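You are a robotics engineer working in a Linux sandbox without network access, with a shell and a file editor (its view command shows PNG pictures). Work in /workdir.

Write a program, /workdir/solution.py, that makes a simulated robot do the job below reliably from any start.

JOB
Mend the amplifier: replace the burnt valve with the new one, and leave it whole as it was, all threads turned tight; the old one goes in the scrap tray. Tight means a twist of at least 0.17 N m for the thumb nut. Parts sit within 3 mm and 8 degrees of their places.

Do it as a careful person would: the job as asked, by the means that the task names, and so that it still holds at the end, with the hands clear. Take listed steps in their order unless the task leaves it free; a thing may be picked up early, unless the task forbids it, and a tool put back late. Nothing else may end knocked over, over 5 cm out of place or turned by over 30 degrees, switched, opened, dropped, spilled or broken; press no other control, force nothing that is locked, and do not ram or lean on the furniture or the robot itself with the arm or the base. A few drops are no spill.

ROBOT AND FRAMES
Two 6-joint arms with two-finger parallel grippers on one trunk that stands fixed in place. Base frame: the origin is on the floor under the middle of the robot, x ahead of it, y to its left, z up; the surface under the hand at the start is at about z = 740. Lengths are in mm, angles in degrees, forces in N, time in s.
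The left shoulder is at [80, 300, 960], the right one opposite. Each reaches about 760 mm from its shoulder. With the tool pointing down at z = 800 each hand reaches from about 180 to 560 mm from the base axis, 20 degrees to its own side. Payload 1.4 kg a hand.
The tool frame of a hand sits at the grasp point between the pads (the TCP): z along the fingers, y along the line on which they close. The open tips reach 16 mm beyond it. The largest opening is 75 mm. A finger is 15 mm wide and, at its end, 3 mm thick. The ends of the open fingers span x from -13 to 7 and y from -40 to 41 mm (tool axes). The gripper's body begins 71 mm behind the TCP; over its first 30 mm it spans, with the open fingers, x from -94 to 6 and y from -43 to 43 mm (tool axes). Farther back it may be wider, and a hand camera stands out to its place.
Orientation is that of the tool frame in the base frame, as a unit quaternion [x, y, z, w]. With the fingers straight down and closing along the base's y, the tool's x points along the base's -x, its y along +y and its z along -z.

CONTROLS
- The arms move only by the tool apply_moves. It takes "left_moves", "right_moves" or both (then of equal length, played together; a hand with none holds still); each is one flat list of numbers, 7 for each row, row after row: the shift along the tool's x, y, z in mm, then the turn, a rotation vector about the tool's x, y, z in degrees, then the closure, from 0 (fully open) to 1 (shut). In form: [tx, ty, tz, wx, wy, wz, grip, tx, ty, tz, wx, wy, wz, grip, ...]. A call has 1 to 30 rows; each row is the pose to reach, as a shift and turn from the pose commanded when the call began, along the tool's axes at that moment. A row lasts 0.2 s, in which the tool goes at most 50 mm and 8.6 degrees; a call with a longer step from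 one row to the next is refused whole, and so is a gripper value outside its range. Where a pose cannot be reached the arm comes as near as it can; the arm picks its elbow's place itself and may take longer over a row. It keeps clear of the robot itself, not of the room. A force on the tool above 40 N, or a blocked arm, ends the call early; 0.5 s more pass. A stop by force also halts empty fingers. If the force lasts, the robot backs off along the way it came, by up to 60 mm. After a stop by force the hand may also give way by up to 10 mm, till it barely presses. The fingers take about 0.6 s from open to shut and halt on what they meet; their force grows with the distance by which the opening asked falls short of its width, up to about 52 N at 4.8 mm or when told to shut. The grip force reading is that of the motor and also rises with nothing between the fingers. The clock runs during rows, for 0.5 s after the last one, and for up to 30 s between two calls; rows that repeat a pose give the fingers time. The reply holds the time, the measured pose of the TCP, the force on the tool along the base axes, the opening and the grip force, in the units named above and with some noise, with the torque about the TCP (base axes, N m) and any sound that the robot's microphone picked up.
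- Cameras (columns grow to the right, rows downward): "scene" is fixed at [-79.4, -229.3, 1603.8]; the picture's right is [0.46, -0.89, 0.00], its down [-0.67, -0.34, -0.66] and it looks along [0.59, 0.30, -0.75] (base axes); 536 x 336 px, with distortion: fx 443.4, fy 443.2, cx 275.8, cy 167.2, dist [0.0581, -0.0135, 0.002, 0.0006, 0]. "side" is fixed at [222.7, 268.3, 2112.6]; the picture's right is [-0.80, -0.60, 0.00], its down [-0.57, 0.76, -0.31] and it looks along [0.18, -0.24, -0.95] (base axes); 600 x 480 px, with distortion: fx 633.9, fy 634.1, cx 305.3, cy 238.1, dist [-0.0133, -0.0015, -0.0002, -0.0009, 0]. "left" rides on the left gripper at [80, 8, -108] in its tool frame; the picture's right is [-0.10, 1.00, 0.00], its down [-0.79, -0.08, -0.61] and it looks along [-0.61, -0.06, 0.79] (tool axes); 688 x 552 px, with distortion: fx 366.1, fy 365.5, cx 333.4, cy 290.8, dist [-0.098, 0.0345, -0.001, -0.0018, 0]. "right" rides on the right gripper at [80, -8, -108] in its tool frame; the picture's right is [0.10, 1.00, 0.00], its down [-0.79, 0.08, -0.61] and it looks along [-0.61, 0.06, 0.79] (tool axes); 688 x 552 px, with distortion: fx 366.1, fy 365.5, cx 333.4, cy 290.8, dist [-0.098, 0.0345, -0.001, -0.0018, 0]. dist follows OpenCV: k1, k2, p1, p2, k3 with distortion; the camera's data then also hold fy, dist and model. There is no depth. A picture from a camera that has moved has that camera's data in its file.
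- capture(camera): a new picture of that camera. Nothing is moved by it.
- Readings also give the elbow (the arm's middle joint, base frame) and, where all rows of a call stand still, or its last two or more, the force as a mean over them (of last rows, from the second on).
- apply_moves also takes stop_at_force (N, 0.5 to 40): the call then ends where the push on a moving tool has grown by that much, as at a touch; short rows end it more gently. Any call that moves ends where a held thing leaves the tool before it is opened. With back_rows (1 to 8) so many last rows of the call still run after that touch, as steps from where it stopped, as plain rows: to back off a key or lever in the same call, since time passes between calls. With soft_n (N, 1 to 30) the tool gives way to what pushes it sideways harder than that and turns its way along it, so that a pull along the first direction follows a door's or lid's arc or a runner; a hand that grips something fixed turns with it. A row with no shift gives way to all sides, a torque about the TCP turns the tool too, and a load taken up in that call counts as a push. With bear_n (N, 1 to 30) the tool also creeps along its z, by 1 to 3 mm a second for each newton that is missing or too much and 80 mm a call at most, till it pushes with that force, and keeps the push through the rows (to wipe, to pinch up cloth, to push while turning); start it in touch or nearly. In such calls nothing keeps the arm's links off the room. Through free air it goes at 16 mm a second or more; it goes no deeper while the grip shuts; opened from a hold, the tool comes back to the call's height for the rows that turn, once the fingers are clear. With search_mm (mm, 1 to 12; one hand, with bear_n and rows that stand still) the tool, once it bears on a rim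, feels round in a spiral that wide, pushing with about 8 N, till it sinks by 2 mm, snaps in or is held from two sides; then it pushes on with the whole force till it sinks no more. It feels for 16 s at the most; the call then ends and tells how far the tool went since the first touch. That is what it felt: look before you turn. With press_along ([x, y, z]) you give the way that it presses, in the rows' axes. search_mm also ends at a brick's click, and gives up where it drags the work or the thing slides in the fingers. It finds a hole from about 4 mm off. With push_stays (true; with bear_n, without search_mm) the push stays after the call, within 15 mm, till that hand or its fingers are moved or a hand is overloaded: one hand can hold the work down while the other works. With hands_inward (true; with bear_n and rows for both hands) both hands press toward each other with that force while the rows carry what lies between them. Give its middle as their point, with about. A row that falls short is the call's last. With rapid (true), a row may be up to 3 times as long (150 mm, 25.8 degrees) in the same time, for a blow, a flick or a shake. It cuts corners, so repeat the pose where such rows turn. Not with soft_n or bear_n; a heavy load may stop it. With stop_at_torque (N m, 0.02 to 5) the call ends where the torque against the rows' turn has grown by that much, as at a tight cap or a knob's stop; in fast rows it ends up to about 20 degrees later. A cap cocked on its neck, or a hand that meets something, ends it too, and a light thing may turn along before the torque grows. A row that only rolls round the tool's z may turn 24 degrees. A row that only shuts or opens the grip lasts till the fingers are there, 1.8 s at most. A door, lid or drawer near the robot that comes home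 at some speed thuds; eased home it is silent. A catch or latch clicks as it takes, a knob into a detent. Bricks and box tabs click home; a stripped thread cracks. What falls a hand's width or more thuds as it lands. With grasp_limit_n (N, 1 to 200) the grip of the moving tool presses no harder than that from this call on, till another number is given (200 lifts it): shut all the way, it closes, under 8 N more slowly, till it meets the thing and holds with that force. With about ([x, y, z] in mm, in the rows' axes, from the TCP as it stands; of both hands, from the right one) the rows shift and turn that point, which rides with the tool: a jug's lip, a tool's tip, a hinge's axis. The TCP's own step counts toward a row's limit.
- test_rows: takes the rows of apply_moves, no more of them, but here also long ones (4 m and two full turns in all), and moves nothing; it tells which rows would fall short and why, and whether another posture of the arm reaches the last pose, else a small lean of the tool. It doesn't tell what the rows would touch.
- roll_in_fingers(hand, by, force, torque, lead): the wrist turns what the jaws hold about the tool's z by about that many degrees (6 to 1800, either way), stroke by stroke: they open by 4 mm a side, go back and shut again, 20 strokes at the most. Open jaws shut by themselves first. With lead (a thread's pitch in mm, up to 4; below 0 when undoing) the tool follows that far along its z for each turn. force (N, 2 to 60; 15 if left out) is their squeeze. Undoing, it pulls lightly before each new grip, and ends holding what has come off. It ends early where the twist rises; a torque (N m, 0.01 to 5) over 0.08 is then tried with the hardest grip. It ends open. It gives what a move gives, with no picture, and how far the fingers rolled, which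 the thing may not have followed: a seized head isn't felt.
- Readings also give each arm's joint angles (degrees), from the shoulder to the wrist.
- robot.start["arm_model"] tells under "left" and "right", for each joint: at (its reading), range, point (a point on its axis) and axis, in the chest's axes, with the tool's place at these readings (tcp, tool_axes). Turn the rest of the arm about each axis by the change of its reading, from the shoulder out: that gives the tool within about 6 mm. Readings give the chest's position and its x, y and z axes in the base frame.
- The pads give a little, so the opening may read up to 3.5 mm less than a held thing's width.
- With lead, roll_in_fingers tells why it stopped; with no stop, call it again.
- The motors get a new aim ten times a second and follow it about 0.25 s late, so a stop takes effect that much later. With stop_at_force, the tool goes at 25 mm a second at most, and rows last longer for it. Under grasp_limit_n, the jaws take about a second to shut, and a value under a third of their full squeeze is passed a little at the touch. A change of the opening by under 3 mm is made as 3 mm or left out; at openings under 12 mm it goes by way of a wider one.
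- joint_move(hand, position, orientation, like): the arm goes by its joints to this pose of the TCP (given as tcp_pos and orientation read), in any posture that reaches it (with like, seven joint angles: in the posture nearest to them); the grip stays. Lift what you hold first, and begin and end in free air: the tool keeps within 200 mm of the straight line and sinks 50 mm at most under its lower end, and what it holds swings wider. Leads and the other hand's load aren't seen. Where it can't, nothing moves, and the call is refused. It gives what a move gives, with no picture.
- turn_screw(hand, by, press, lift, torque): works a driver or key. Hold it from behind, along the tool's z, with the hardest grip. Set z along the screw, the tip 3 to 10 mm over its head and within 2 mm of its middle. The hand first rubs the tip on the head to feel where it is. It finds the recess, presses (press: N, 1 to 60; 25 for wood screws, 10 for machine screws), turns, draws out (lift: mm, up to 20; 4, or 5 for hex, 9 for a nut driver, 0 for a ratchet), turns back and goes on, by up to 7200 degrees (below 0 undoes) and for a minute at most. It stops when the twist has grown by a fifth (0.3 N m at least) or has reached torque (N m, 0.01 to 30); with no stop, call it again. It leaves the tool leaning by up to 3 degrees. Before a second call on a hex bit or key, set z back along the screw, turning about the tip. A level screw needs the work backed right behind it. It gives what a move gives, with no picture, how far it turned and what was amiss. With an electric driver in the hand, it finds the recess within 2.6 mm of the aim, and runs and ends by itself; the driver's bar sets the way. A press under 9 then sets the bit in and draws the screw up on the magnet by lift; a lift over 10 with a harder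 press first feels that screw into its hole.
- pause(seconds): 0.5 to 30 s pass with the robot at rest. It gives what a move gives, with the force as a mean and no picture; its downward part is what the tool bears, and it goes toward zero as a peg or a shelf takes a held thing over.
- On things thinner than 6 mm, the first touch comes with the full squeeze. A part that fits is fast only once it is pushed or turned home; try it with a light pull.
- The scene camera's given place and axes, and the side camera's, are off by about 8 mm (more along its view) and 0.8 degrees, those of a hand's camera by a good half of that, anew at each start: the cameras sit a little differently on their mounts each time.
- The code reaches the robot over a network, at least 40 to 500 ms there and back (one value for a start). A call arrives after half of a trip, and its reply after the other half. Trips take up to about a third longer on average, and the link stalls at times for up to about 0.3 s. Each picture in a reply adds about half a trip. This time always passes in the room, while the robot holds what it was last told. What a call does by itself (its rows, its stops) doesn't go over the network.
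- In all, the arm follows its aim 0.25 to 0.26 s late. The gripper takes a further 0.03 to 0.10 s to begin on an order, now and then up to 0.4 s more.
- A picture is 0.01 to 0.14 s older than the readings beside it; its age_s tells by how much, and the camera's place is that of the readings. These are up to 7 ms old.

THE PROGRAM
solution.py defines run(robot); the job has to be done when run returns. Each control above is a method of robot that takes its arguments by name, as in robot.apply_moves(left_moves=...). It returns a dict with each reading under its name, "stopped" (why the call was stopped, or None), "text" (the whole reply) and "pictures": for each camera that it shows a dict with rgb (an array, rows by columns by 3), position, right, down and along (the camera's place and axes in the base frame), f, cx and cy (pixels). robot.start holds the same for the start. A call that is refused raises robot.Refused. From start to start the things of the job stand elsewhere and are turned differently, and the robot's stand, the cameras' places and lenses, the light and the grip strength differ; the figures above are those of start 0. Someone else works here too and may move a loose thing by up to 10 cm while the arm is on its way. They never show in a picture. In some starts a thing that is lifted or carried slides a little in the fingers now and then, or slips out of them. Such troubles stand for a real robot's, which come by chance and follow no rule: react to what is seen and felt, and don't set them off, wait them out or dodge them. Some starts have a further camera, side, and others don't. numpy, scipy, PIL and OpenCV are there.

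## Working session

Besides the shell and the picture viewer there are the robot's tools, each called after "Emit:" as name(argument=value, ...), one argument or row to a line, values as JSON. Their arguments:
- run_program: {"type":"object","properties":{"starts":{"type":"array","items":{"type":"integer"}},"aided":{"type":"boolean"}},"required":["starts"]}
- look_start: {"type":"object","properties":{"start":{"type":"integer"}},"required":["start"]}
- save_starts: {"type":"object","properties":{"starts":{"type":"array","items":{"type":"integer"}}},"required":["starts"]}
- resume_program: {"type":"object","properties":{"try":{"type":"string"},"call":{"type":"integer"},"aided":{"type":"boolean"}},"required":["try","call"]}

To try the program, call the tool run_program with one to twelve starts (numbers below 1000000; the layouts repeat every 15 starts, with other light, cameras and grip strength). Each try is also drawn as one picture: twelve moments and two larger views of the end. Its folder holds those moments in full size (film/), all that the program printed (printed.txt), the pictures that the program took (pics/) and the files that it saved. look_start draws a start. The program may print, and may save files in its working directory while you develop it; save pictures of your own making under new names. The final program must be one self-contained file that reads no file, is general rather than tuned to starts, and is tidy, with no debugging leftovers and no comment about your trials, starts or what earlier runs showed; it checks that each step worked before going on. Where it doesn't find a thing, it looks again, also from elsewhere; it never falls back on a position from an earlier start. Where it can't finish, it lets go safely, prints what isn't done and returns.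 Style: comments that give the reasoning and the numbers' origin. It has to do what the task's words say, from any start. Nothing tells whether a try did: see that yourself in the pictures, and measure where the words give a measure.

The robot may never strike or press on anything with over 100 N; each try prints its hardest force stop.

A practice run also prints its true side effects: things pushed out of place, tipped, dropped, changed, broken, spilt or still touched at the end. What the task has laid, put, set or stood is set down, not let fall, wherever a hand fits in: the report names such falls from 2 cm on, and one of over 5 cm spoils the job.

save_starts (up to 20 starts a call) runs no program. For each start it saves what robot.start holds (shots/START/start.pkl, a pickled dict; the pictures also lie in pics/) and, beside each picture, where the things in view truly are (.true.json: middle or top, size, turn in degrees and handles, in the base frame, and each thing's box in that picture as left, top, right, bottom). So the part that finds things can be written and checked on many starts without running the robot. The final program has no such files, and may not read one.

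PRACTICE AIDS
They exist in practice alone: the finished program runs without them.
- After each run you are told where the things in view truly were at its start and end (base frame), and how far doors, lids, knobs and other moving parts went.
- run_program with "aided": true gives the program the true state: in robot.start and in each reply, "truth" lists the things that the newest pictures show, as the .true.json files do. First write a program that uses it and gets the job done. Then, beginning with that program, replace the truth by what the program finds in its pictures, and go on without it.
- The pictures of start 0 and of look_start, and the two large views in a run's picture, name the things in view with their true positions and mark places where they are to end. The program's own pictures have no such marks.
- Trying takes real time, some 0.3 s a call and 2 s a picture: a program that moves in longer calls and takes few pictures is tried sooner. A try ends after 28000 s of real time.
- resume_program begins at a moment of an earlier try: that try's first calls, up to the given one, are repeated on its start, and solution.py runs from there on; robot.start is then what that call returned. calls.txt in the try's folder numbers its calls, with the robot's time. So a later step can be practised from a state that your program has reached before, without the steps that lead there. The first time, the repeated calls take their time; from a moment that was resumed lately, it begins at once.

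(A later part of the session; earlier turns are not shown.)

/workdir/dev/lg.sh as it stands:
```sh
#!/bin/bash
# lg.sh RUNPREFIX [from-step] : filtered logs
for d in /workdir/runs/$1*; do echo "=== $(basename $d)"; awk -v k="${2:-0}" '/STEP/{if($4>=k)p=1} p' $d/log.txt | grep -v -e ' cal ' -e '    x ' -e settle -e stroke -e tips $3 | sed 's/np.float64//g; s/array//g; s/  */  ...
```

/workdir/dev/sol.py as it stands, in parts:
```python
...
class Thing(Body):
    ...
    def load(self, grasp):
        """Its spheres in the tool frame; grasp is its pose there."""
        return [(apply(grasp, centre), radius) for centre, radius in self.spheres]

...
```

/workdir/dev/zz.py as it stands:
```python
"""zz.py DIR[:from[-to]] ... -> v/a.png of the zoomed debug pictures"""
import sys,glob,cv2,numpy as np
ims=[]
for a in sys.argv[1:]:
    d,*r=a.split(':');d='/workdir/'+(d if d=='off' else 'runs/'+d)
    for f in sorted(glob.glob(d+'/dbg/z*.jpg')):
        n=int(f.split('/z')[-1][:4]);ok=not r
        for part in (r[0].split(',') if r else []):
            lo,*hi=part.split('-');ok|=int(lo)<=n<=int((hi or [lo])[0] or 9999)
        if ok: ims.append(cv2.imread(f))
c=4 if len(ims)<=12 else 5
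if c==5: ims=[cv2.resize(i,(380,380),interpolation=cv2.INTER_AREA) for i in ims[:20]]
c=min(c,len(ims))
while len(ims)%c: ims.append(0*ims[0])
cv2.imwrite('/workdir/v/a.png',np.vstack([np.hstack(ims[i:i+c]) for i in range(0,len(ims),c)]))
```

Emit:
run_program(
  starts=[0,2,4,9,12,5],
  aided=true,
)

```text
start 0: the program ran to its end; ended at 697 s after 297 calls; force stops 0; side effects: none; picture: runs/030_start0/film.png
truly, at the start (base frame, mm): valve cage middle [425.0, -170.0, 860.0], turned -135.0 degrees; preamp valve middle [467.0, -128.0, 821.0], turned -135.0 degrees; new valve middle [414.0, -79.0, 755.0], turned 144.0 degrees; rectifier valve middle [383.0, -213.0, 826.0], turned -135.0 degrees; thumb nut middle [496.0, -99.0, 897.0], turned -135.0 degrees; thumb nut middle [354.0, -242.0, 897.0], turned -135.0 degrees; burnt valve middle [425.0, -170.0, 831.0], turned -135.0 degrees; amp scrap top [660.0, -9.0, 744.0], turned 168.0 degrees; amplifier chassis middle [448.0, -193.0, 822.0], turned -135.0 degrees; amplifier tone knob middle [352.0, -180.0, 775.0], turned to -135.0 degrees (shut -135.0, open 135.0); red bar magnet middle [319.0, -401.0, 752.0], turned -135.0 degrees; blue bar magnet middle [349.0, -431.0, 752.0], turned -135.0 degrees; brass base plate middle [270.0, -352.0, 760.0], turned -135.0 degrees; amplifier volume knob middle [386.0, -146.0, 775.0], turned to -135.0 degrees (shut -135.0, open 135.0); bass pickup cover middle [395.0, -482.0, 750.0], turned -135.0 degrees; cream bobbin middle [163.0, -441.0, 746.0], turned -135.0 degrees
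truly, at the end (base frame, mm): valve cage middle [340.0, 15.0, 804.0], turned -120.0 degrees; preamp valve middle [467.0, -128.0, 821.0], turned -135.0 degrees; new valve middle [536.0, -28.0, 792.0], turned 127.0 degrees; rectifier valve middle [383.0, -213.0, 826.0], turned -135.0 degrees; thumb nut middle [508.0, -186.0, 865.0], turned -114.0 degrees; thumb nut middle [539.0, -155.0, 865.0], turned -21.0 degrees; burnt valve middle [657.0, -4.0, 759.0], turned 171.0 degrees; amp scrap top [660.0, -9.0, 744.0], turned 168.0 degrees; amplifier volume knob middle [386.0, -146.0, 775.0], turned to -135.0 degrees (shut -135.0, open 135.0); amplifier chassis middle [448.0, -193.0, 822.0], turned -135.0 degrees; scrap tray middle [660.0, -9.0, 753.0], turned 168.0 degrees; amplifier tone knob middle [352.0, -180.0, 775.0], turned to -135.0 degrees (shut -135.0, open 135.0); leaflet middle [709.0, -285.0, 873.0], turned -124.0 degrees; brass base plate middle [270.0, -352.0, 760.0], turned -135.0 degrees; red bar magnet middle [319.0, -401.0, 752.0], turned -135.0 degrees; blue bar magnet middle [349.0, -431.0, 752.0], turned -135.0 degrees
truly, parts that move: amplifier tone knob turns from -135 (shut) to 135 (open) degrees: -135 at the start, -135 to -135 on the way, -135 at the end; amplifier volume knob turns from -135 (shut) to 135 (open) degrees: -135 at the start, -135 to -135 on the way, -135 at the end
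no place to look from

start 2: the program ran to its end; ended at 86 s after 42 calls; force stops 0; side effects: amp v2 is still touched; amp v2 does not stay where it was left; picture: runs/030_start2/film.png
truly, at the start (base frame, mm): valve cage middle [460.0, -206.0, 860.0], turned -135.0 degrees; preamp valve middle [503.0, -163.0, 821.0], turned -135.0 degrees; new valve middle [447.0, -79.0, 755.0], turned 66.0 degrees; rectifier valve middle [418.0, -248.0, 826.0], turned -135.0 degrees; thumb nut middle [532.0, -134.0, 897.0], turned -135.0 degrees; thumb nut middle [389.0, -277.0, 897.0], turned -135.0 degrees; burnt valve middle [460.0, -206.0, 831.0], turned -135.0 degrees; amp scrap top [526.0, 56.0, 744.0], turned 101.0 degrees; brass base plate middle [305.0, -387.0, 760.0], turned -135.0 degrees; amplifier tone knob middle [387.0, -215.0, 775.0], turned to -135.0 degrees (shut -135.0, open 135.0); red bar magnet middle [354.0, -436.0, 752.0], turned -135.0 degrees; amplifier volume knob middle [421.0, -181.0, 775.0], turned to -135.0 degrees (shut -135.0, open 135.0); amplifier chassis middle [483.0, -228.0, 822.0], turned -135.0 degrees; blue bar magnet middle [384.0, -466.0, 752.0], turned -135.0 degrees; cream bobbin middle [199.0, -476.0, 746.0], turned -135.0 degrees; bass pickup cover middle [430.0, -518.0, 750.0], turned -135.0 degrees
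truly, at the end (base frame, mm): valve cage middle [460.0, -206.0, 860.0], turned -135.0 degrees; preamp valve middle [503.0, -163.0, 821.0], turned -135.0 degrees; new valve middle [573.0, -64.0, 812.0], turned 164.0 degrees; rectifier valve middle [418.0, -248.0, 826.0], turned -135.0 degrees; thumb nut middle [532.0, -134.0, 897.0], turned -135.0 degrees; thumb nut middle [389.0, -277.0, 897.0], turned -135.0 degrees; burnt valve middle [460.0, -206.0, 831.0], turned -135.0 degrees; amp scrap top [526.0, 56.0, 744.0], turned 101.0 degrees; scrap tray middle [526.0, 56.0, 753.0], turned 101.0 degrees; amplifier chassis middle [483.0, -228.0, 822.0], turned -135.0 degrees; amplifier volume knob middle [421.0, -181.0, 775.0], turned to -135.0 degrees (shut -135.0, open 135.0); amplifier tone knob middle [387.0, -215.0, 775.0], turned to -135.0 degrees (shut -135.0, open 135.0); leaflet middle [805.0, -318.0, 873.0], turned -127.0 degrees; brass base plate middle [305.0, -387.0, 760.0], turned -135.0 degrees; red bar magnet middle [354.0, -436.0, 752.0], turned -135.0 degrees; blue bar magnet middle [384.0, -466.0, 752.0], turned -135.0 degrees
truly, parts that move: amplifier tone knob turns from -135 (shut) to 135 (open) degrees: -135 at the start, -135 to -135 on the way, -135 at the end; amplifier volume knob turns from -135 (shut) to 135 (open) degrees: -135 at the start, -135 to -135 on the way, -135 at the end
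the stand is not where it should be

start 4: the program ran to its end; ended at 739 s after 304 calls; force stops 0; side effects: none; picture: runs/030_start4/film.png
truly, at the start (base frame, mm): valve cage middle [471.0, 230.0, 860.0], turned -90.0 degrees; preamp valve middle [471.0, 290.0, 821.0], turned -90.0 degrees; new valve middle [394.0, 358.0, 755.0], turned 175.0 degrees; rectifier valve middle [471.0, 170.0, 826.0], turned -90.0 degrees; thumb nut middle [471.0, 331.0, 897.0], turned -90.0 degrees; thumb nut middle [471.0, 129.0, 897.0], turned -90.0 degrees; burnt valve middle [471.0, 230.0, 831.0], turned -90.0 degrees; black bobbin middle [477.0, -264.0, 746.0], turned -90.0 degrees; cream bobbin middle [477.0, -146.0, 746.0], turned -90.0 degrees; brass base plate middle [490.0, -8.0, 760.0], turned -90.0 degrees; red bar magnet middle [559.0, -8.0, 752.0], turned -90.0 degrees; blue bar magnet middle [601.0, -8.0, 752.0], turned -90.0 degrees; bass pickup cover middle [670.0, -12.0, 750.0], turned -90.0 degrees; scrap tray middle [545.0, 430.0, 753.0], turned -93.0 degrees; amplifier volume knob middle [426.0, 220.0, 775.0], turned to -135.0 degrees (shut -135.0, open 135.0)
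truly, at the end (base frame, mm): valve cage middle [298.0, 230.0, 804.0], turned -76.0 degrees; preamp valve middle [471.0, 290.0, 821.0], turned -90.0 degrees; new valve middle [449.0, 411.0, 792.0], turned 55.0 degrees; rectifier valve middle [471.0, 170.0, 826.0], turned -90.0 degrees; thumb nut middle [541.0, 326.0, 865.0], turned -106.0 degrees; thumb nut middle [541.0, 277.0, 865.0], turned -147.0 degrees; burnt valve middle [556.0, 416.0, 759.0], turned -105.0 degrees; amp scrap top [545.0, 430.0, 744.0], turned -93.0 degrees; scrap tray middle [545.0, 430.0, 753.0], turned -93.0 degrees; amplifier chassis middle [503.0, 230.0, 822.0], turned -90.0 degrees; amplifier volume knob middle [426.0, 220.0, 775.0], turned to -135.0 degrees (shut -135.0, open 135.0); black bobbin middle [477.0, -264.0, 746.0], turned -90.0 degrees; amplifier tone knob middle [426.0, 172.0, 775.0], turned to -135.0 degrees (shut -135.0, open 135.0); cream bobbin middle [477.0, -146.0, 746.0], turned -90.0 degrees; leaflet middle [773.0, 366.0, 873.0], turned -98.0 degrees; brass base plate middle [490.0, -8.0, 760.0], turned -90.0 degrees
truly, parts that move: amplifier volume knob turns from -135 (shut) to 135 (open) degrees: -135 at the start, -135 to -135 on the way, -135 at the end; amplifier tone knob turns from -135 (shut) to 135 (open) degrees: -135 at the start, -135 to -135 on the way, -135 at the end
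the new valve is not where it should be

start 9: the program ran to its end; ended at 705 s after 259 calls; force stops 0; side effects: amp burnt is still touched; picture: runs/030_start9/film.png
truly, at the start (base frame, mm): valve cage middle [425.0, -241.0, 860.0], turned -135.0 degrees; preamp valve middle [467.0, -199.0, 821.0], turned -135.0 degrees; new valve middle [457.0, -106.0, 755.0], turned -107.0 degrees; rectifier valve middle [383.0, -284.0, 826.0], turned -135.0 degrees; thumb nut middle [496.0, -170.0, 897.0], turned -135.0 degrees; thumb nut middle [354.0, -313.0, 897.0], turned -135.0 degrees; burnt valve middle [425.0, -241.0, 831.0], turned -135.0 degrees; amp scrap top [643.0, -157.0, 744.0], turned -124.0 degrees; cream bobbin middle [163.0, -511.0, 746.0], turned -135.0 degrees; black bobbin middle [80.0, -595.0, 746.0], turned -135.0 degrees; blue bar magnet middle [349.0, -501.0, 752.0], turned -135.0 degrees; red bar magnet middle [319.0, -472.0, 752.0], turned -135.0 degrees; bass pickup cover middle [395.0, -553.0, 750.0], turned -135.0 degrees; brass base plate middle [270.0, -423.0, 760.0], turned -135.0 degrees; leaflet middle [434.0, -802.0, 873.0], turned -135.0 degrees; amplifier tone knob middle [352.0, -250.0, 775.0], turned to -135.0 degrees (shut -135.0, open 135.0)
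truly, at the end (base frame, mm): valve cage middle [334.0, -119.0, 804.0], turned -165.0 degrees; new valve middle [536.0, -98.0, 792.0], turned 117.0 degrees; rectifier valve middle [383.0, -284.0, 826.0], turned -135.0 degrees; thumb nut middle [509.0, -258.0, 865.0], turned -105.0 degrees; thumb nut middle [540.0, -227.0, 865.0], turned -169.0 degrees; burnt valve middle [648.0, -160.0, 805.0], turned 36.0 degrees; amp scrap top [643.0, -157.0, 744.0], turned -124.0 degrees; scrap tray middle [643.0, -157.0, 753.0], turned -124.0 degrees; amplifier chassis middle [448.0, -264.0, 822.0], turned -135.0 degrees; leaflet middle [742.0, -369.0, 873.0], turned -131.0 degrees; amplifier volume knob middle [386.0, -216.0, 775.0], turned to -135.0 degrees (shut -135.0, open 135.0); amplifier tone knob middle [352.0, -250.0, 775.0], turned to -135.0 degrees (shut -135.0, open 135.0)
truly, parts that move: amplifier tone knob turns from -135 (shut) to 135 (open) degrees: -135 at the start, -135 to -135 on the way, -135 at the end; amplifier volume knob turns from -135 (shut) to 135 (open) degrees: -135 at the start, -135 to -135 on the way, -135 at the end
the burnt valve is not where it should be

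start 12: the program ran to its end; ended at 1421 s after 551 calls; force stops 0; side effects: none; picture: runs/030_start12/film.png
truly, at the start (base frame, mm): valve cage middle [421.0, 180.0, 860.0], turned -90.0 degrees; preamp valve middle [421.0, 240.0, 821.0], turned -90.0 degrees; new valve middle [346.0, 298.0, 755.0], turned 174.0 degrees; rectifier valve middle [421.0, 120.0, 826.0], turned -90.0 degrees; thumb nut middle [421.0, 281.0, 897.0], turned -90.0 degrees; thumb nut middle [421.0, 79.0, 897.0], turned -90.0 degrees; burnt valve middle [421.0, 180.0, 831.0], turned -90.0 degrees; amp scrap top [557.0, 405.0, 744.0], turned -85.0 degrees; black bobbin middle [427.0, -314.0, 746.0], turned -90.0 degrees; cream bobbin middle [427.0, -196.0, 746.0], turned -90.0 degrees; amplifier volume knob middle [376.0, 170.0, 775.0], turned to -135.0 degrees (shut -135.0, open 135.0); amplifier chassis middle [453.0, 180.0, 822.0], turned -90.0 degrees; amplifier tone knob middle [376.0, 122.0, 775.0], turned to -135.0 degrees (shut -135.0, open 135.0); brass base plate middle [440.0, -58.0, 760.0], turned -90.0 degrees; red bar magnet middle [509.0, -58.0, 752.0], turned -90.0 degrees; scrap tray middle [557.0, 405.0, 753.0], turned -85.0 degrees
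truly, at the end (base frame, mm): valve cage middle [420.0, 181.0, 860.0], turned -90.0 degrees; preamp valve middle [421.0, 240.0, 821.0], turned -90.0 degrees; new valve middle [421.0, 180.0, 831.0], turned -87.0 degrees; rectifier valve middle [421.0, 120.0, 826.0], turned -90.0 degrees; thumb nut middle [421.0, 281.0, 897.0], turned -49.0 degrees; thumb nut middle [421.0, 79.0, 897.0], turned 155.0 degrees; burnt valve middle [569.0, 404.0, 759.0], turned -104.0 degrees; amp scrap top [557.0, 405.0, 744.0], turned -85.0 degrees; black bobbin middle [427.0, -314.0, 746.0], turned -90.0 degrees; cream bobbin middle [427.0, -196.0, 746.0], turned -90.0 degrees; amplifier chassis middle [453.0, 180.0, 822.0], turned -90.0 degrees; amplifier volume knob middle [376.0, 170.0, 775.0], turned to -135.0 degrees (shut -135.0, open 135.0); amplifier tone knob middle [376.0, 122.0, 775.0], turned to -135.0 degrees (shut -135.0, open 135.0); scrap tray middle [557.0, 405.0, 753.0], turned -85.0 degrees; brass base plate middle [440.0, -58.0, 760.0], turned -90.0 degrees; red bar magnet middle [509.0, -58.0, 752.0], turned -90.0 degrees
truly, parts that move: amplifier volume knob turns from -135 (shut) to 135 (open) degrees: -135 at the start, -135 to -135 on the way, -135 at the end; amplifier tone knob turns from -135 (shut) to 135 (open) degrees: -135 at the start, -135 to -135 on the way, -135 at the end
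a nut is tight at 0.39 N m
a nut is tight at 0.37 N m

start 5: the program ran to its end; ended at 1043 s after 420 calls; force stops 0; side effects: none; picture: runs/030_start5/film.png
truly, at the start (base frame, mm): valve cage middle [471.0, 130.0, 860.0], turned -90.0 degrees; preamp valve middle [471.0, 190.0, 821.0], turned -90.0 degrees; new valve middle [397.0, 322.0, 755.0], turned 149.0 degrees; rectifier valve middle [471.0, 70.0, 826.0], turned -90.0 degrees; thumb nut middle [471.0, 231.0, 897.0], turned -90.0 degrees; thumb nut middle [471.0, 29.0, 897.0], turned -90.0 degrees; burnt valve middle [471.0, 130.0, 831.0], turned -90.0 degrees; amp scrap top [608.0, 340.0, 744.0], turned -99.0 degrees; black bobbin middle [477.0, -364.0, 746.0], turned -90.0 degrees; cream bobbin middle [477.0, -246.0, 746.0], turned -90.0 degrees; amplifier volume knob middle [426.0, 120.0, 775.0], turned to -135.0 degrees (shut -135.0, open 135.0); amplifier chassis middle [503.0, 130.0, 822.0], turned -90.0 degrees; scrap tray middle [608.0, 340.0, 753.0], turned -99.0 degrees; brass base plate middle [490.0, -108.0, 760.0], turned -90.0 degrees; amplifier tone knob middle [426.0, 72.0, 775.0], turned to -135.0 degrees (shut -135.0, open 135.0); red bar magnet middle [559.0, -108.0, 752.0], turned -90.0 degrees
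truly, at the end (base frame, mm): valve cage middle [470.0, 130.0, 860.0], turned -90.0 degrees; preamp valve middle [471.0, 190.0, 821.0], turned -90.0 degrees; new valve middle [471.0, 130.0, 831.0], turned -87.0 degrees; rectifier valve middle [471.0, 70.0, 826.0], turned -90.0 degrees; thumb nut middle [543.0, 226.0, 865.0], turned -80.0 degrees; thumb nut middle [471.0, 29.0, 902.0], turned -179.0 degrees; burnt valve middle [627.0, 361.0, 759.0], turned -103.0 degrees; amp scrap top [608.0, 340.0, 744.0], turned -99.0 degrees; amplifier tone knob middle [426.0, 72.0, 775.0], turned to -135.0 degrees (shut -135.0, open 135.0); amplifier chassis middle [503.0, 130.0, 822.0], turned -90.0 degrees; amplifier volume knob middle [426.0, 120.0, 775.0], turned to -135.0 degrees (shut -135.0, open 135.0); brass base plate middle [490.0, -108.0, 760.0], turned -90.0 degrees; red bar magnet middle [559.0, -108.0, 752.0], turned -90.0 degrees; blue bar magnet middle [601.0, -108.0, 752.0], turned -90.0 degrees; black bobbin middle [477.0, -364.0, 746.0], turned -90.0 degrees; cream bobbin middle [477.0, -246.0, 746.0], turned -90.0 degrees
truly, parts that move: amplifier volume knob turns from -135 (shut) to 135 (open) degrees: -135 at the start, -135 to -135 on the way, -135 at the end; amplifier tone knob turns from -135 (shut) to 135 (open) degrees: -135 at the start, -135 to -135 on the way, -135 at the end
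a pose is out of reach
```

```bash
cd /workdir; for s in 0 2 4 9 5; do echo "== $s"; W=200 dev/lg.sh 030_start$s 0 "-e down" | tail -6; done; grep -c peck runs/030*/log.txt;  grep "real time" runs/030*/log.txt; python dev/zz.py 030_start2:40-42 030_start4:300-304 030_start9:250-259
```

```text
== 0
[294 690s] match new valve (0.27, 69, ([ 0.53, 1.35, 0.69, 0.07, 0.03, -0.23]), 2.1)
[294 690s] line 8 0.02 0.7
[297 697s] match new valve (0.21, 72, ([-2.03, -1.65, -0.1 , 0.05, -0.04, -0.06]), 4.2)
[297 697s] line 243 0.04 0.92
[297 697s] TROUBLE no place to look from ['fit_valve', 'pick_standing_valve', 'find_line', 'view_of']
[297 697s] real time 343.1
== 2
[38 76s] truth ([447.0, -80.0, 784.0], ([ 5.1, -0.9, 0.6]), 'tilt', 92, 91.3, 'yaw', 66.0, -40.8)
[42 86s] match new valve (0.41, 75, ([-0.07, 0.44, 0.44, 0.2 , -0.23, 0.05]), 1.2)
[42 86s] truth ([573.0, -64.0, 812.0], ([ 1.6, 1.4, -2.3]), 'tilt', 1, 0.5, 'yaw', 164.0, -26.5)
[42 86s] match stand (0.23, 39, ([ 1.12, -0.79, 0.95, -0. , -0.05, -0.65]), 3.7)
[42 86s] TROUBLE the stand is not where it should be ['stand_valve', 'into_stand', 'refit', 'match']
[42 86s] real time 66.85
== 4
[299 732s] line 288 0.01 1.0
[301 734s] match new valve (0.32, 86, ([-1.36, -1.03, 0.22, 0.03, 0.01, -0.02]), 2.1)
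[301 734s] line 264 0.01 0.88
[304 738s] match new valve (0.12, 17, ([ 0.56, 0.81, 0.21, -0.01, 0.01, 0.04]), 1.9)
[304 738s] TROUBLE the new valve is not where it should be ['fit_valve', 'pick_standing_valve', 'find_line', 'match']
[304 738s] real time 354.33
== 9
[254 690s] pull 4 [ 0.9 -0.32 10.7 -0.19 -0.15 0.01] [-0.7, -0.2, -3.5] 26.9 ([425.0, -241.0, 842.0], ([-4.7, -1.5, 0.3]), 'tilt', 0, 0.2, 'yaw', -135.0, -135.0)
[256 693s] match burnt valve (0.62, 12, ([-0.04, -0.46, -0.63, 0.12, 0.05, -0.01]), 1.1)
[256 693s] truth ([425.0, -241.0, 866.0], ([-3.8, -1.7, 0.3]), 'tilt', 0, 0.0, 'yaw', -135.0, -135.0)
[256 693s] tray place 65.0 [ -2.16 -6.66 772.57]
[259 704s] match burnt valve (0.31, 4, ([ 0.55, 2. , -3.1 , -0.31, -0.17, -0.16]), 7.8)
[259 704s] real time 331.7
== 5
[409 1022s] truth ([471.0, 29.0, 920.0], ([ 4.6, 6.3, -2.4]), 'tilt', 1, 0.4, 'yaw', -120.0, -144.3)
[409 1022s] match cage (0.44, 154, ([-0.67, 0.24, 0.18, -0.15, -0.07, 0.01]), 0.9)
[415 1034s] peck [0. 0.] [-0.12 -0.02 11.09] [-0.01 -0.08 5.44] [ 0.14 -0.19 -0.08] [ 0.09 -0.06 -0.27] ([471.0, 29.0, 903.0], ([ 4.9, 6.5, -1.7]), 'tilt', 0, 0.2, 'yaw', -120.0, -144.5)
[416 1036s] lower [ 0.23 -0.25 -0.31 0.08 -0.07 -0.27] [3.2, -1.8, 6.1] ([471.0, 29.0, 903.0], ([ 4.8, 6.5, -1.5]), 'tilt', 0, 0.2, 'yaw', -120.0, -144.5)
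[420 1043s] TROUBLE a pose is out of reach ['<lambda>', 'replace_nut', 'start_nut', 'back_off', 'line', 'follow', 'run_joints']
[420 1043s] real time 497.98
runs/030_start0/log.txt:3
runs/030_start12/log.txt:8
runs/030_start2/log.txt:0
runs/030_start4/log.txt:4
runs/030_start5/log.txt:8
runs/030_start9/log.txt:1
runs/030_start0/log.txt:[297 697s] real time 343.1
runs/030_start12/log.txt:[551 1421s] real time 712.15
runs/030_start2/log.txt:[42 86s] real time 66.85
runs/030_start4/log.txt:[304 738s] real time 354.33
runs/030_start5/log.txt:[420 1043s] real time 497.98
runs/030_start9/log.txt:[259 704s] real time 331.7
```

View /workdir/v/a.png

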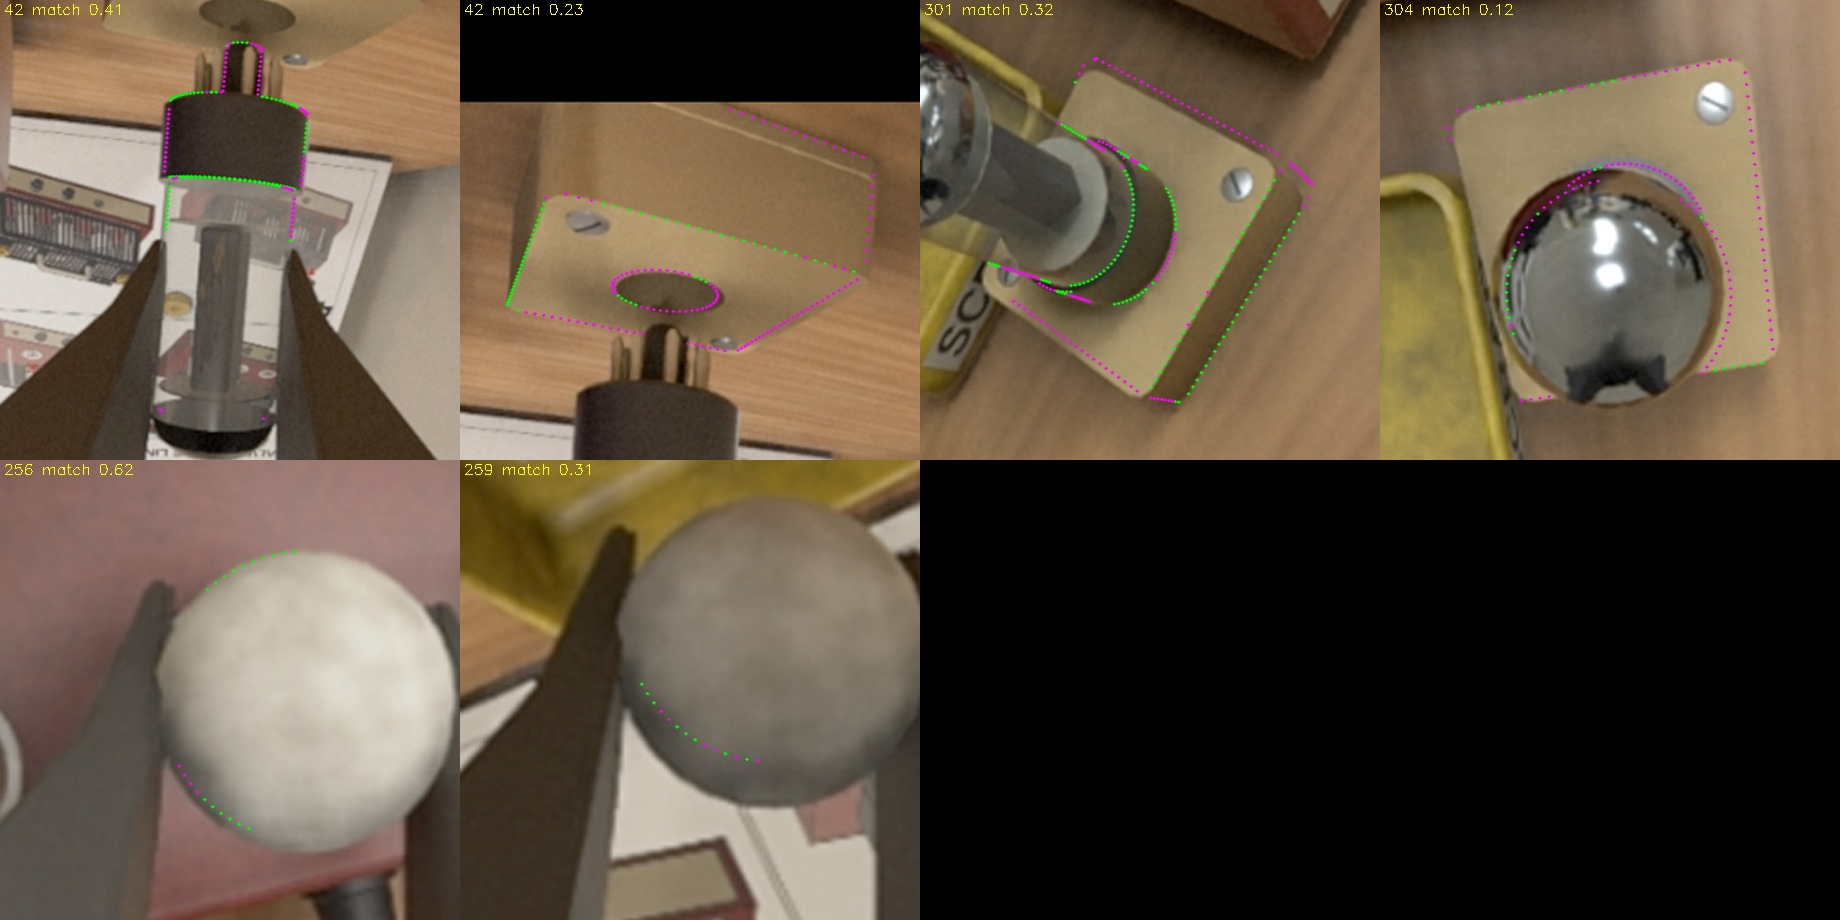

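```bash
cd /workdir; W=220 dev/lg.sh 030_start12 8 "-e down" | grep -v -e "match" -e hold | head -40;  W=220 dev/lg.sh 030_start5 8 "-e down" | grep -e line -e peck -e push -e truth | head -14; grep down runs/030_start12/log.txt | sed -n '14,24p' | cut -c1-150
```

```text
=== 030_start12
[257 695s] STEP 8 fit call 257 real 349.02
[260 701s] line 284 0.06 0.75
[262 704s] line 261 0.02 0.51
[264 706s] line 325 0.02 0.99
[264 706s] turn -179.64 -120.0 0.71
[272 720s] grip new valve 28.0
[274 728s] lower [ 0.94 -2.17 0.13 -0.25 -0.97 -120.06] [0.0, -0.7, 7.6] ([398.0, 361.0, 792.0], ([ 4. , -3. , -0.1]), 'tilt', 1, 0.9, 'yaw', 37.0, -19.4)
[280 736s] line 235 0.02 0.92
[283 743s] line 176 0.03 0.72
[285 746s] line 0 -0.0 1.37
[285 746s] turn -179.8 -120.0 0.77
[292 758s] grip new valve 27.2
[294 765s] lower [ 0.86 -1.06 -0.68 0.12 -0.3 -119.57] [-0.6, 0.1, 7.3] ([398.0, 361.0, 792.0], ([ 4.1, -3.4, -1. ]), 'tilt', 0, 0.3, 'yaw', -82.0, -18.4)
[300 775s] line 301 0.8 0.96
[300 775s] line noted ([398.0, 360.0, 792.0], ([ 4.4, -5.5, -1.9]), 'tilt', 0, 0.1, 'yaw', -82.0, -77.1)
[308 791s] grip new valve 27.8
[310 793s] truth ([397.0, 360.0, 815.0], ([ 5. , -4.6, -1.3]), 'tilt', 1, 0.3, 'yaw', -83.0, -77.1)
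[314 803s] truth ([422.0, 181.0, 854.0], ([ 3.4, -4.5, -0.9]), 'tilt', 1, 0.2, 'yaw', -95.0, -89.3)
[314 803s] line 351 1.39 1.0
[314 803s] line noted ([422.0, 181.0, 854.0], ([ 3.4, -4.5, -0.9]), 'tilt', 1, 0.2, 'yaw', -95.0, -89.3)
[320 814s] peck [0. 0.] [ 0.18 -0.02 15.15] [ 0.31 -0.05 14.19] [ 0.14 0.22 13.97] [-0.11 -0.33 0.04] ([423.0, 182.0, 845.0], ([ 4.3, -2.8, -0.3]), 'tilt', 1, 0.5, 'yaw', -87.0, -89.3)
[325 823s] peck [-1.3 -0.24] [-1.46 -0.63 15.31] [-1.02 -1.55 8.68] [-1.51 -1.42 1.92] [-0.65 -0.34 0.08] ([421.0, 180.0, 832.0], ([ 3.9, -3.6, -1.2]), 'tilt', 0, 0.8, 'yaw', -87.0, -89.2)
[327 826s] push 8 [-2.16 -1.12 0.72 -0.62 -0.23 0.08] [1.2, -0.7, 14.0] 27.6 ([421.0, 180.0, 832.0], ([ 4.5, -3.8, -0. ]), 'tilt', 0, 0.7, 'yaw', -87.0, -89.2)
[328 828s] push 15 [-2.42 -1.04 -0.3 -0.62 -0.24 0.08] [2.1, -0.4, 20.9] 27.6 ([421.0, 180.0, 832.0], ([ 4.7, -3.8, 1. ]), 'tilt', 0, 0.7, 'yaw', -87.0, -89.2)
[329 830s] TEXT apply_moves ['heard: snap']
[329 830s] push 20 [-4.71 -0.26 -3.26 -0.52 0.07 0.1 ] [0.4, -0.7, 23.7] 27.6 ([421.0, 180.0, 831.0], ([ 6.8, -4.6, 3. ]), 'tilt', 0, 0.5, 'yaw', -87.0, -89.2)
[333 835s] STEP 9 cage on call 333 real 416.33
[346 857s] grip cage 9.4
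[349 868s] truth ([419.0, 182.0, 984.0], ([ 2.5, -1.1, -0.6]), 'tilt', 1, 0.6, 'yaw', -90.0, -89.4)
[351 873s] truth ([421.0, 183.0, 890.0], ([ 3.4, -1.4, 0.4]), 'tilt', 1, 0.5, 'yaw', -90.0, -89.3)
[357 884s] peck [0. 0.] [ 0.09 0.25 21. ] [-0.59 0.47 15.45] [-1.64 0.73 3.81] [-0.04 0.61 -0.09] ([420.0, 180.0, 865.0], ([ 3. , -4. , 0.5]), 'tilt', 0, 0.7, 'yaw', -90.0, -89.4)
[358 886s] lower [-10.47 -0.02 -1. -0.05 0.56 -0.1 ] [2.5, -1.4, 8.6] ([420.0, 181.0, 860.0], ([ 3.1, -3. , 0.4]), 'tilt', 0, 0.6, 'yaw', -90.0, -89.4)
[361 890s] cage on ([420.0, 181.0, 860.0], ([ 1. , -2.2, -0.7]), 'tilt', 0, 0.1, 'yaw', -90.0, -89.3)
[362 890s] STEP 10 nut 0 on call 362 real 439.03
[373 909s] grip nut 22.4
[378 917s] truth ([420.0, 78.0, 925.0], ([ 0.3, -3.1, -1.1]), 'tilt', 0, 0.3, 'yaw', -169.0, -81.6)
[382 925s] peck [0. 0.] [ 0.07 -0.34 11.54] [ 0.52 -0.92 6.43] [-0.06 -1.28 -0.35] [-0.54 -0.25 0.02] ([421.0, 79.0, 903.0], ([ 1.9, -3.2, -0.1]), 'tilt', 0, 0.7, 'yaw', -169.0, -81.5)
[383 926s] lower [ 0.2 -1.44 -0.36 -0.58 -0.31 0.02] [1.2, -1.6, 8.3] ([421.0, 79.0, 903.0], ([ 1.7, -3.1, -0.1]), 'tilt', 0, 0.8, 'yaw', -169.0, -81.5)
[456 1159s] STEP 11 nut 1 on call 456 real 574.12
[325 847s] line 22 -0.0 0.39
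[327 852s] line 232 0.01 0.83
[329 855s] line 326 0.01 0.88
[344 888s] line 19 0.38 0.47
[344 888s] line noted ([450.0, 310.0, 792.0], ([6.3, 4.2, 0.1]), 'tilt', 0, 0.2, 'yaw', -125.0, -128.6)
[353 906s] truth ([448.0, 310.0, 816.0], ([3.9, 4.4, 0.2]), 'tilt', 0, 0.2, 'yaw', -126.0, -128.6)
[357 919s] truth ([472.0, 131.0, 854.0], ([ 5.1, 6.8, -0.4]), 'tilt', 0, 0.2, 'yaw', -87.0, -90.6)
[357 919s] line 0 1.48 0.86
[357 919s] line noted ([472.0, 131.0, 854.0], ([ 5.1, 6.8, -0.4]), 'tilt', 0, 0.2, 'yaw', -87.0, -90.6)
[363 931s] peck [0. 0.] [ 0.59 0.09 15.39] [-0.02 -0.11 8.3 ] [-0.17 -0.05 1.42] [-0.16 0.07 0.11] ([471.0, 130.0, 832.0], ([ 5.3, 6.2, -0.5]), 'tilt', 0, 0.1, 'yaw', -87.0, -90.5)
[365 935s] push 8 [-0.35 0.06 0.13 -0.13 0.14 0.11] [1.4, -0.1, 13.1] 27.4 ([471.0, 130.0, 832.0], ([5.4, 6.2, 0.8]), 'tilt', 0, 0.2, 'yaw', -87.0, -90.5)
[366 937s] push 15 [-0.67 0.19 -1.06 -0.1 0.21 0.11] [1.6, -1.2, 21.2] 27.4 ([471.0, 130.0, 832.0], ([5.7, 6.1, 2. ]), 'tilt', 0, 0.2, 'yaw', -87.0, -90.5)
[367 939s] push 20 [-2.4 0.9 -3.82 0.04 0.55 0.11] [0.4, 0.4, 23.4] 27.4 ([471.0, 130.0, 831.0], ([7.2, 5.4, 3.7]), 'tilt', 0, 0.6, 'yaw', -87.0, -90.5)
[383 972s] truth ([469.0, 130.0, 984.0], ([ 2.5, 5.2, -0.3]), 'tilt', 1, 0.3, 'yaw', -90.0, -90.4)
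[452 1152s]   down -66 40 891.4 [ 0.38 -1.9   0.75] 22.0 0.23 ([421.0, 79.0, 897.0], 155.0)
[453 1154s]   down -74 42 891.4 [ 0.32 -1.55  0.95] 22.4 0.39 ([421.0, 79.0, 897.0], 155.0)
[503 1248s]   down -90 40 896.97 [ 0.19 -2.38 -0.73] 22.4 0.0 ([421.0, 281.0, 902.0], 85.0)
[507 1264s]   down -90 40 896.47 [ 0.12 -1.02 -0.67] 22.4 0.0 ([421.0, 281.0, 901.0], -93.0)
[511 1278s]   down -90 40 895.97 [-0.02 -1.11 -1.5 ] 22.4 0.03 ([421.0, 281.0, 901.0], 87.0)
[515 1293s]   down -90 40 895.47 [ 0.08 -1.71 -2.63] 22.4 0.01 ([421.0, 281.0, 900.0], -92.0)
[519 1308s]   down -90 40 894.97 [ 0.3  -1.46 -0.48] 22.4 -0.02 ([421.0, 281.0, 900.0], 88.0)
[523 1324s]   down -90 40 894.47 [ 0.05 -1.51 -1.01] 22.4 0.01 ([421.0, 281.0, 899.0], -92.0)
[527 1339s]   down -90 40 893.97 [ 0.21 -1.01 -1.  ] 22.4 0.0 ([421.0, 281.0, 899.0], 87.0)
[531 1354s]   down -90 40 893.47 [ 0.24 -0.34 -0.42] 22.4 0.02 ([421.0, 281.0, 898.0], -92.0)
[535 1369s]   down -90 40 892.97 [ 0.3  -0.82 -0.22] 22.4 0.02 ([421.0, 281.0, 898.0], 88.0)
```

```bash
cd /workdir; cat > dev/ev.py <<'E'
"""ev.py RUNPREFIX : moves of things away from the hand, slides in hand (aided runs)"""
import pickle,sys,glob,numpy as np
from scipy.spatial.transform import Rotation as Ro
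for d in sorted(glob.glob('/workdir/runs/%s*'%sys.argv[1])):
    P=pickle.load(open(d+'/log.pkl','rb'));L=P['log'];last={};out=[]
    def things(r):
        o={}
        for t in r.get('truth') or []:
            if 'centre' in t and t['name']!='thumb nut': o[t['name']]=t
        return o
    for n,t in things(P['start']).items(): last[n]=(0,t,None,False)
    for i,e in enumerate(L,1):
        r=e['r']
        if 'left_tcp_pos' not in r: continue
        if r.get('heard') and r['heard'] not in('pop','snap'): out.append(f"{i} heard {r['heard']}")
        h='left' if r['left_grasp_force']>r['right_grasp_force'] or (r['left_opening']<r['right_opening']) else 'right'
        p=np.array(r[h+'_tcp_pos']);R=Ro.from_quat(r[h+'_orientation']).as_matrix();g=r[h+'_grasp_force']>8 and r[h+'_opening']>3
        T=things(r)
        nuts=[t for t in r.get('truth') or [] if t['name']=='thumb nut' and np.linalg.norm(t['centre']-p)<30]
        if nuts and g:T['nut']=nuts[0]
        for n,t in T.items():
            c=np.array(t['centre']);rel=R.T@(c-p);held=g and np.linalg.norm(rel)<(80 if 'cage' in n else 50) and (('cage' in n)==(r[h+'_opening']<14)) and (n=='nut')==(20<r[h+'_opening']<25)
            if n in last:
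                j,t0,rel0,held0=last[n];dc=np.linalg.norm(c-t0['centre'])
                if held and held0 and j>=i-1 and np.linalg.norm(rel-rel0)>3.4: out.append(f"{i} slide {n} {(rel-rel0).round(1)} z{c[2]:.0f}")
                if not held and not held0 and dc>4 and n!='nut': out.append(f"{j}-{i} moved {n} {t0['centre']}->{t['centre']} yaw {t0.get('yaw')}->{t.get('yaw')}")
                if held0 and not held and dc>6 and n!='nut': out.append(f"{i} fell {n} {t0['centre']}->{t['centre']} opening {r[h+'_opening']}")
            last[n]=(i,t,rel,held)
    print(d.split('/')[-1],len(L),*out[:int(sys.argv[2]) if sys.argv[2:] else 12],sep='\n   ')
E
python dev/ev.py 030
```

```text
030_start0
   297
   61 slide new valve [-4.3 -0.8  1.4] z815
   69 slide new valve [ 3.5 -0.6  1.5] z803
   75 slide new valve [ 3.9 -0.7  1.2] z803
   95 slide nut [6.3 1.  0.6] z897
   99 slide nut [ 7.1  1.  -0.8] z898
   104 slide nut [ 6.5  1.7 -0.1] z898
   110 slide nut [ 6.2  1.8 -1.1] z899
   115 slide nut [ 7.1  1.6 -0.6] z899
   120 slide nut [ 6.8  0.8 -1.1] z900
   125 slide nut [ 6.8  1.3 -0.2] z900
   130 slide nut [ 6.6  1.1 -1.2] z901
   135 slide nut [ 7.   1.  -0.1] z901
030_start12
   551
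   33-35 moved new valve [346.0, 298.0, 755.0]->[341.0, 300.0, 755.0] yaw 174.0->170.0
   42 slide new valve [ 0.8 -2.9  2.8] z786
   81 slide nut [-8.5  1.9  3. ] z897
   85 slide nut [-7.5  1.9  1.3] z898
   89 slide nut [-7.2  2.   2.5] z898
   93 slide nut [-7.1  1.8  1.2] z899
   97 slide nut [-7.5  2.   2.4] z899
   101 slide nut [-6.9  2.5  1.3] z900
   105 slide nut [-7.8  2.2  2.4] z900
   109 slide nut [-7.2  2.   1.4] z901
   113 slide nut [-6.9  2.   1.7] z901
   117 slide nut [-7.2  2.2  1.3] z902
030_start2
   42
   40 slide new valve [-0.3 -0.1 -3.9] z827
   41 slide new valve [-2.2 -2.6  3.3] z812
030_start4
   304
   60 slide new valve [-2.  -0.6  4.2] z825
   128 slide nut [ 1.9 -2.4 -1.8] z900
   136 slide nut [ 1.5 -2.3 -2.2] z901
   148 slide nut [ 1.4 -2.4 -2.7] z902
   152 slide nut [ 2.1 -2.7 -1.3] z902
   156 slide nut [ 1.8 -1.7 -2.4] z911
   270 slide burnt valve [2.5 0.2 4.2] z806
   274 slide scrap tray [-3.5 -2.5 -2.3] z753
   276 fell burnt valve [553.0, 421.0, 776.0]->[556.0, 416.0, 759.0] opening 35.8
030_start5
   420
   67 slide new valve [ 3.  -2.3  3.4] z825
   108 slide nut [-11.    7.3   4.6] z897
   112 slide nut [-9.3  7.8  4.4] z897
   116 slide nut [-9.6  7.5  3.4] z898
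   120 slide nut [-9.3  8.   4.1] z898
   124 slide nut [-9.8  7.6  4.4] z898
   128 slide nut [-9.2  7.9  3.6] z899
   132 slide nut [-9.   7.8  4.3] z899
   136 slide nut [-9.   7.6  4.5] z899
   140 slide nut [-9.3  8.   3.2] z900
   144 slide nut [-9.4  8.   4.5] z900
   148 slide nut [-8.7  7.8  3.8] z900
030_start9
   259
   5-7 moved leaflet [434.0, -802.0, 873.0]->[742.0, -369.0, 873.0] yaw -135.0->-131.0
   92 slide nut [ 2.6 -2.5  0.4] z898
   97 slide nut [ 2.8 -2.4 -0.6] z899
   102 slide nut [ 2.2 -2.5  0.6] z899
   112 slide nut [ 2.6 -2.2  0.4] z900
   117 slide nut [ 2.8 -2.2 -0.8] z901
```

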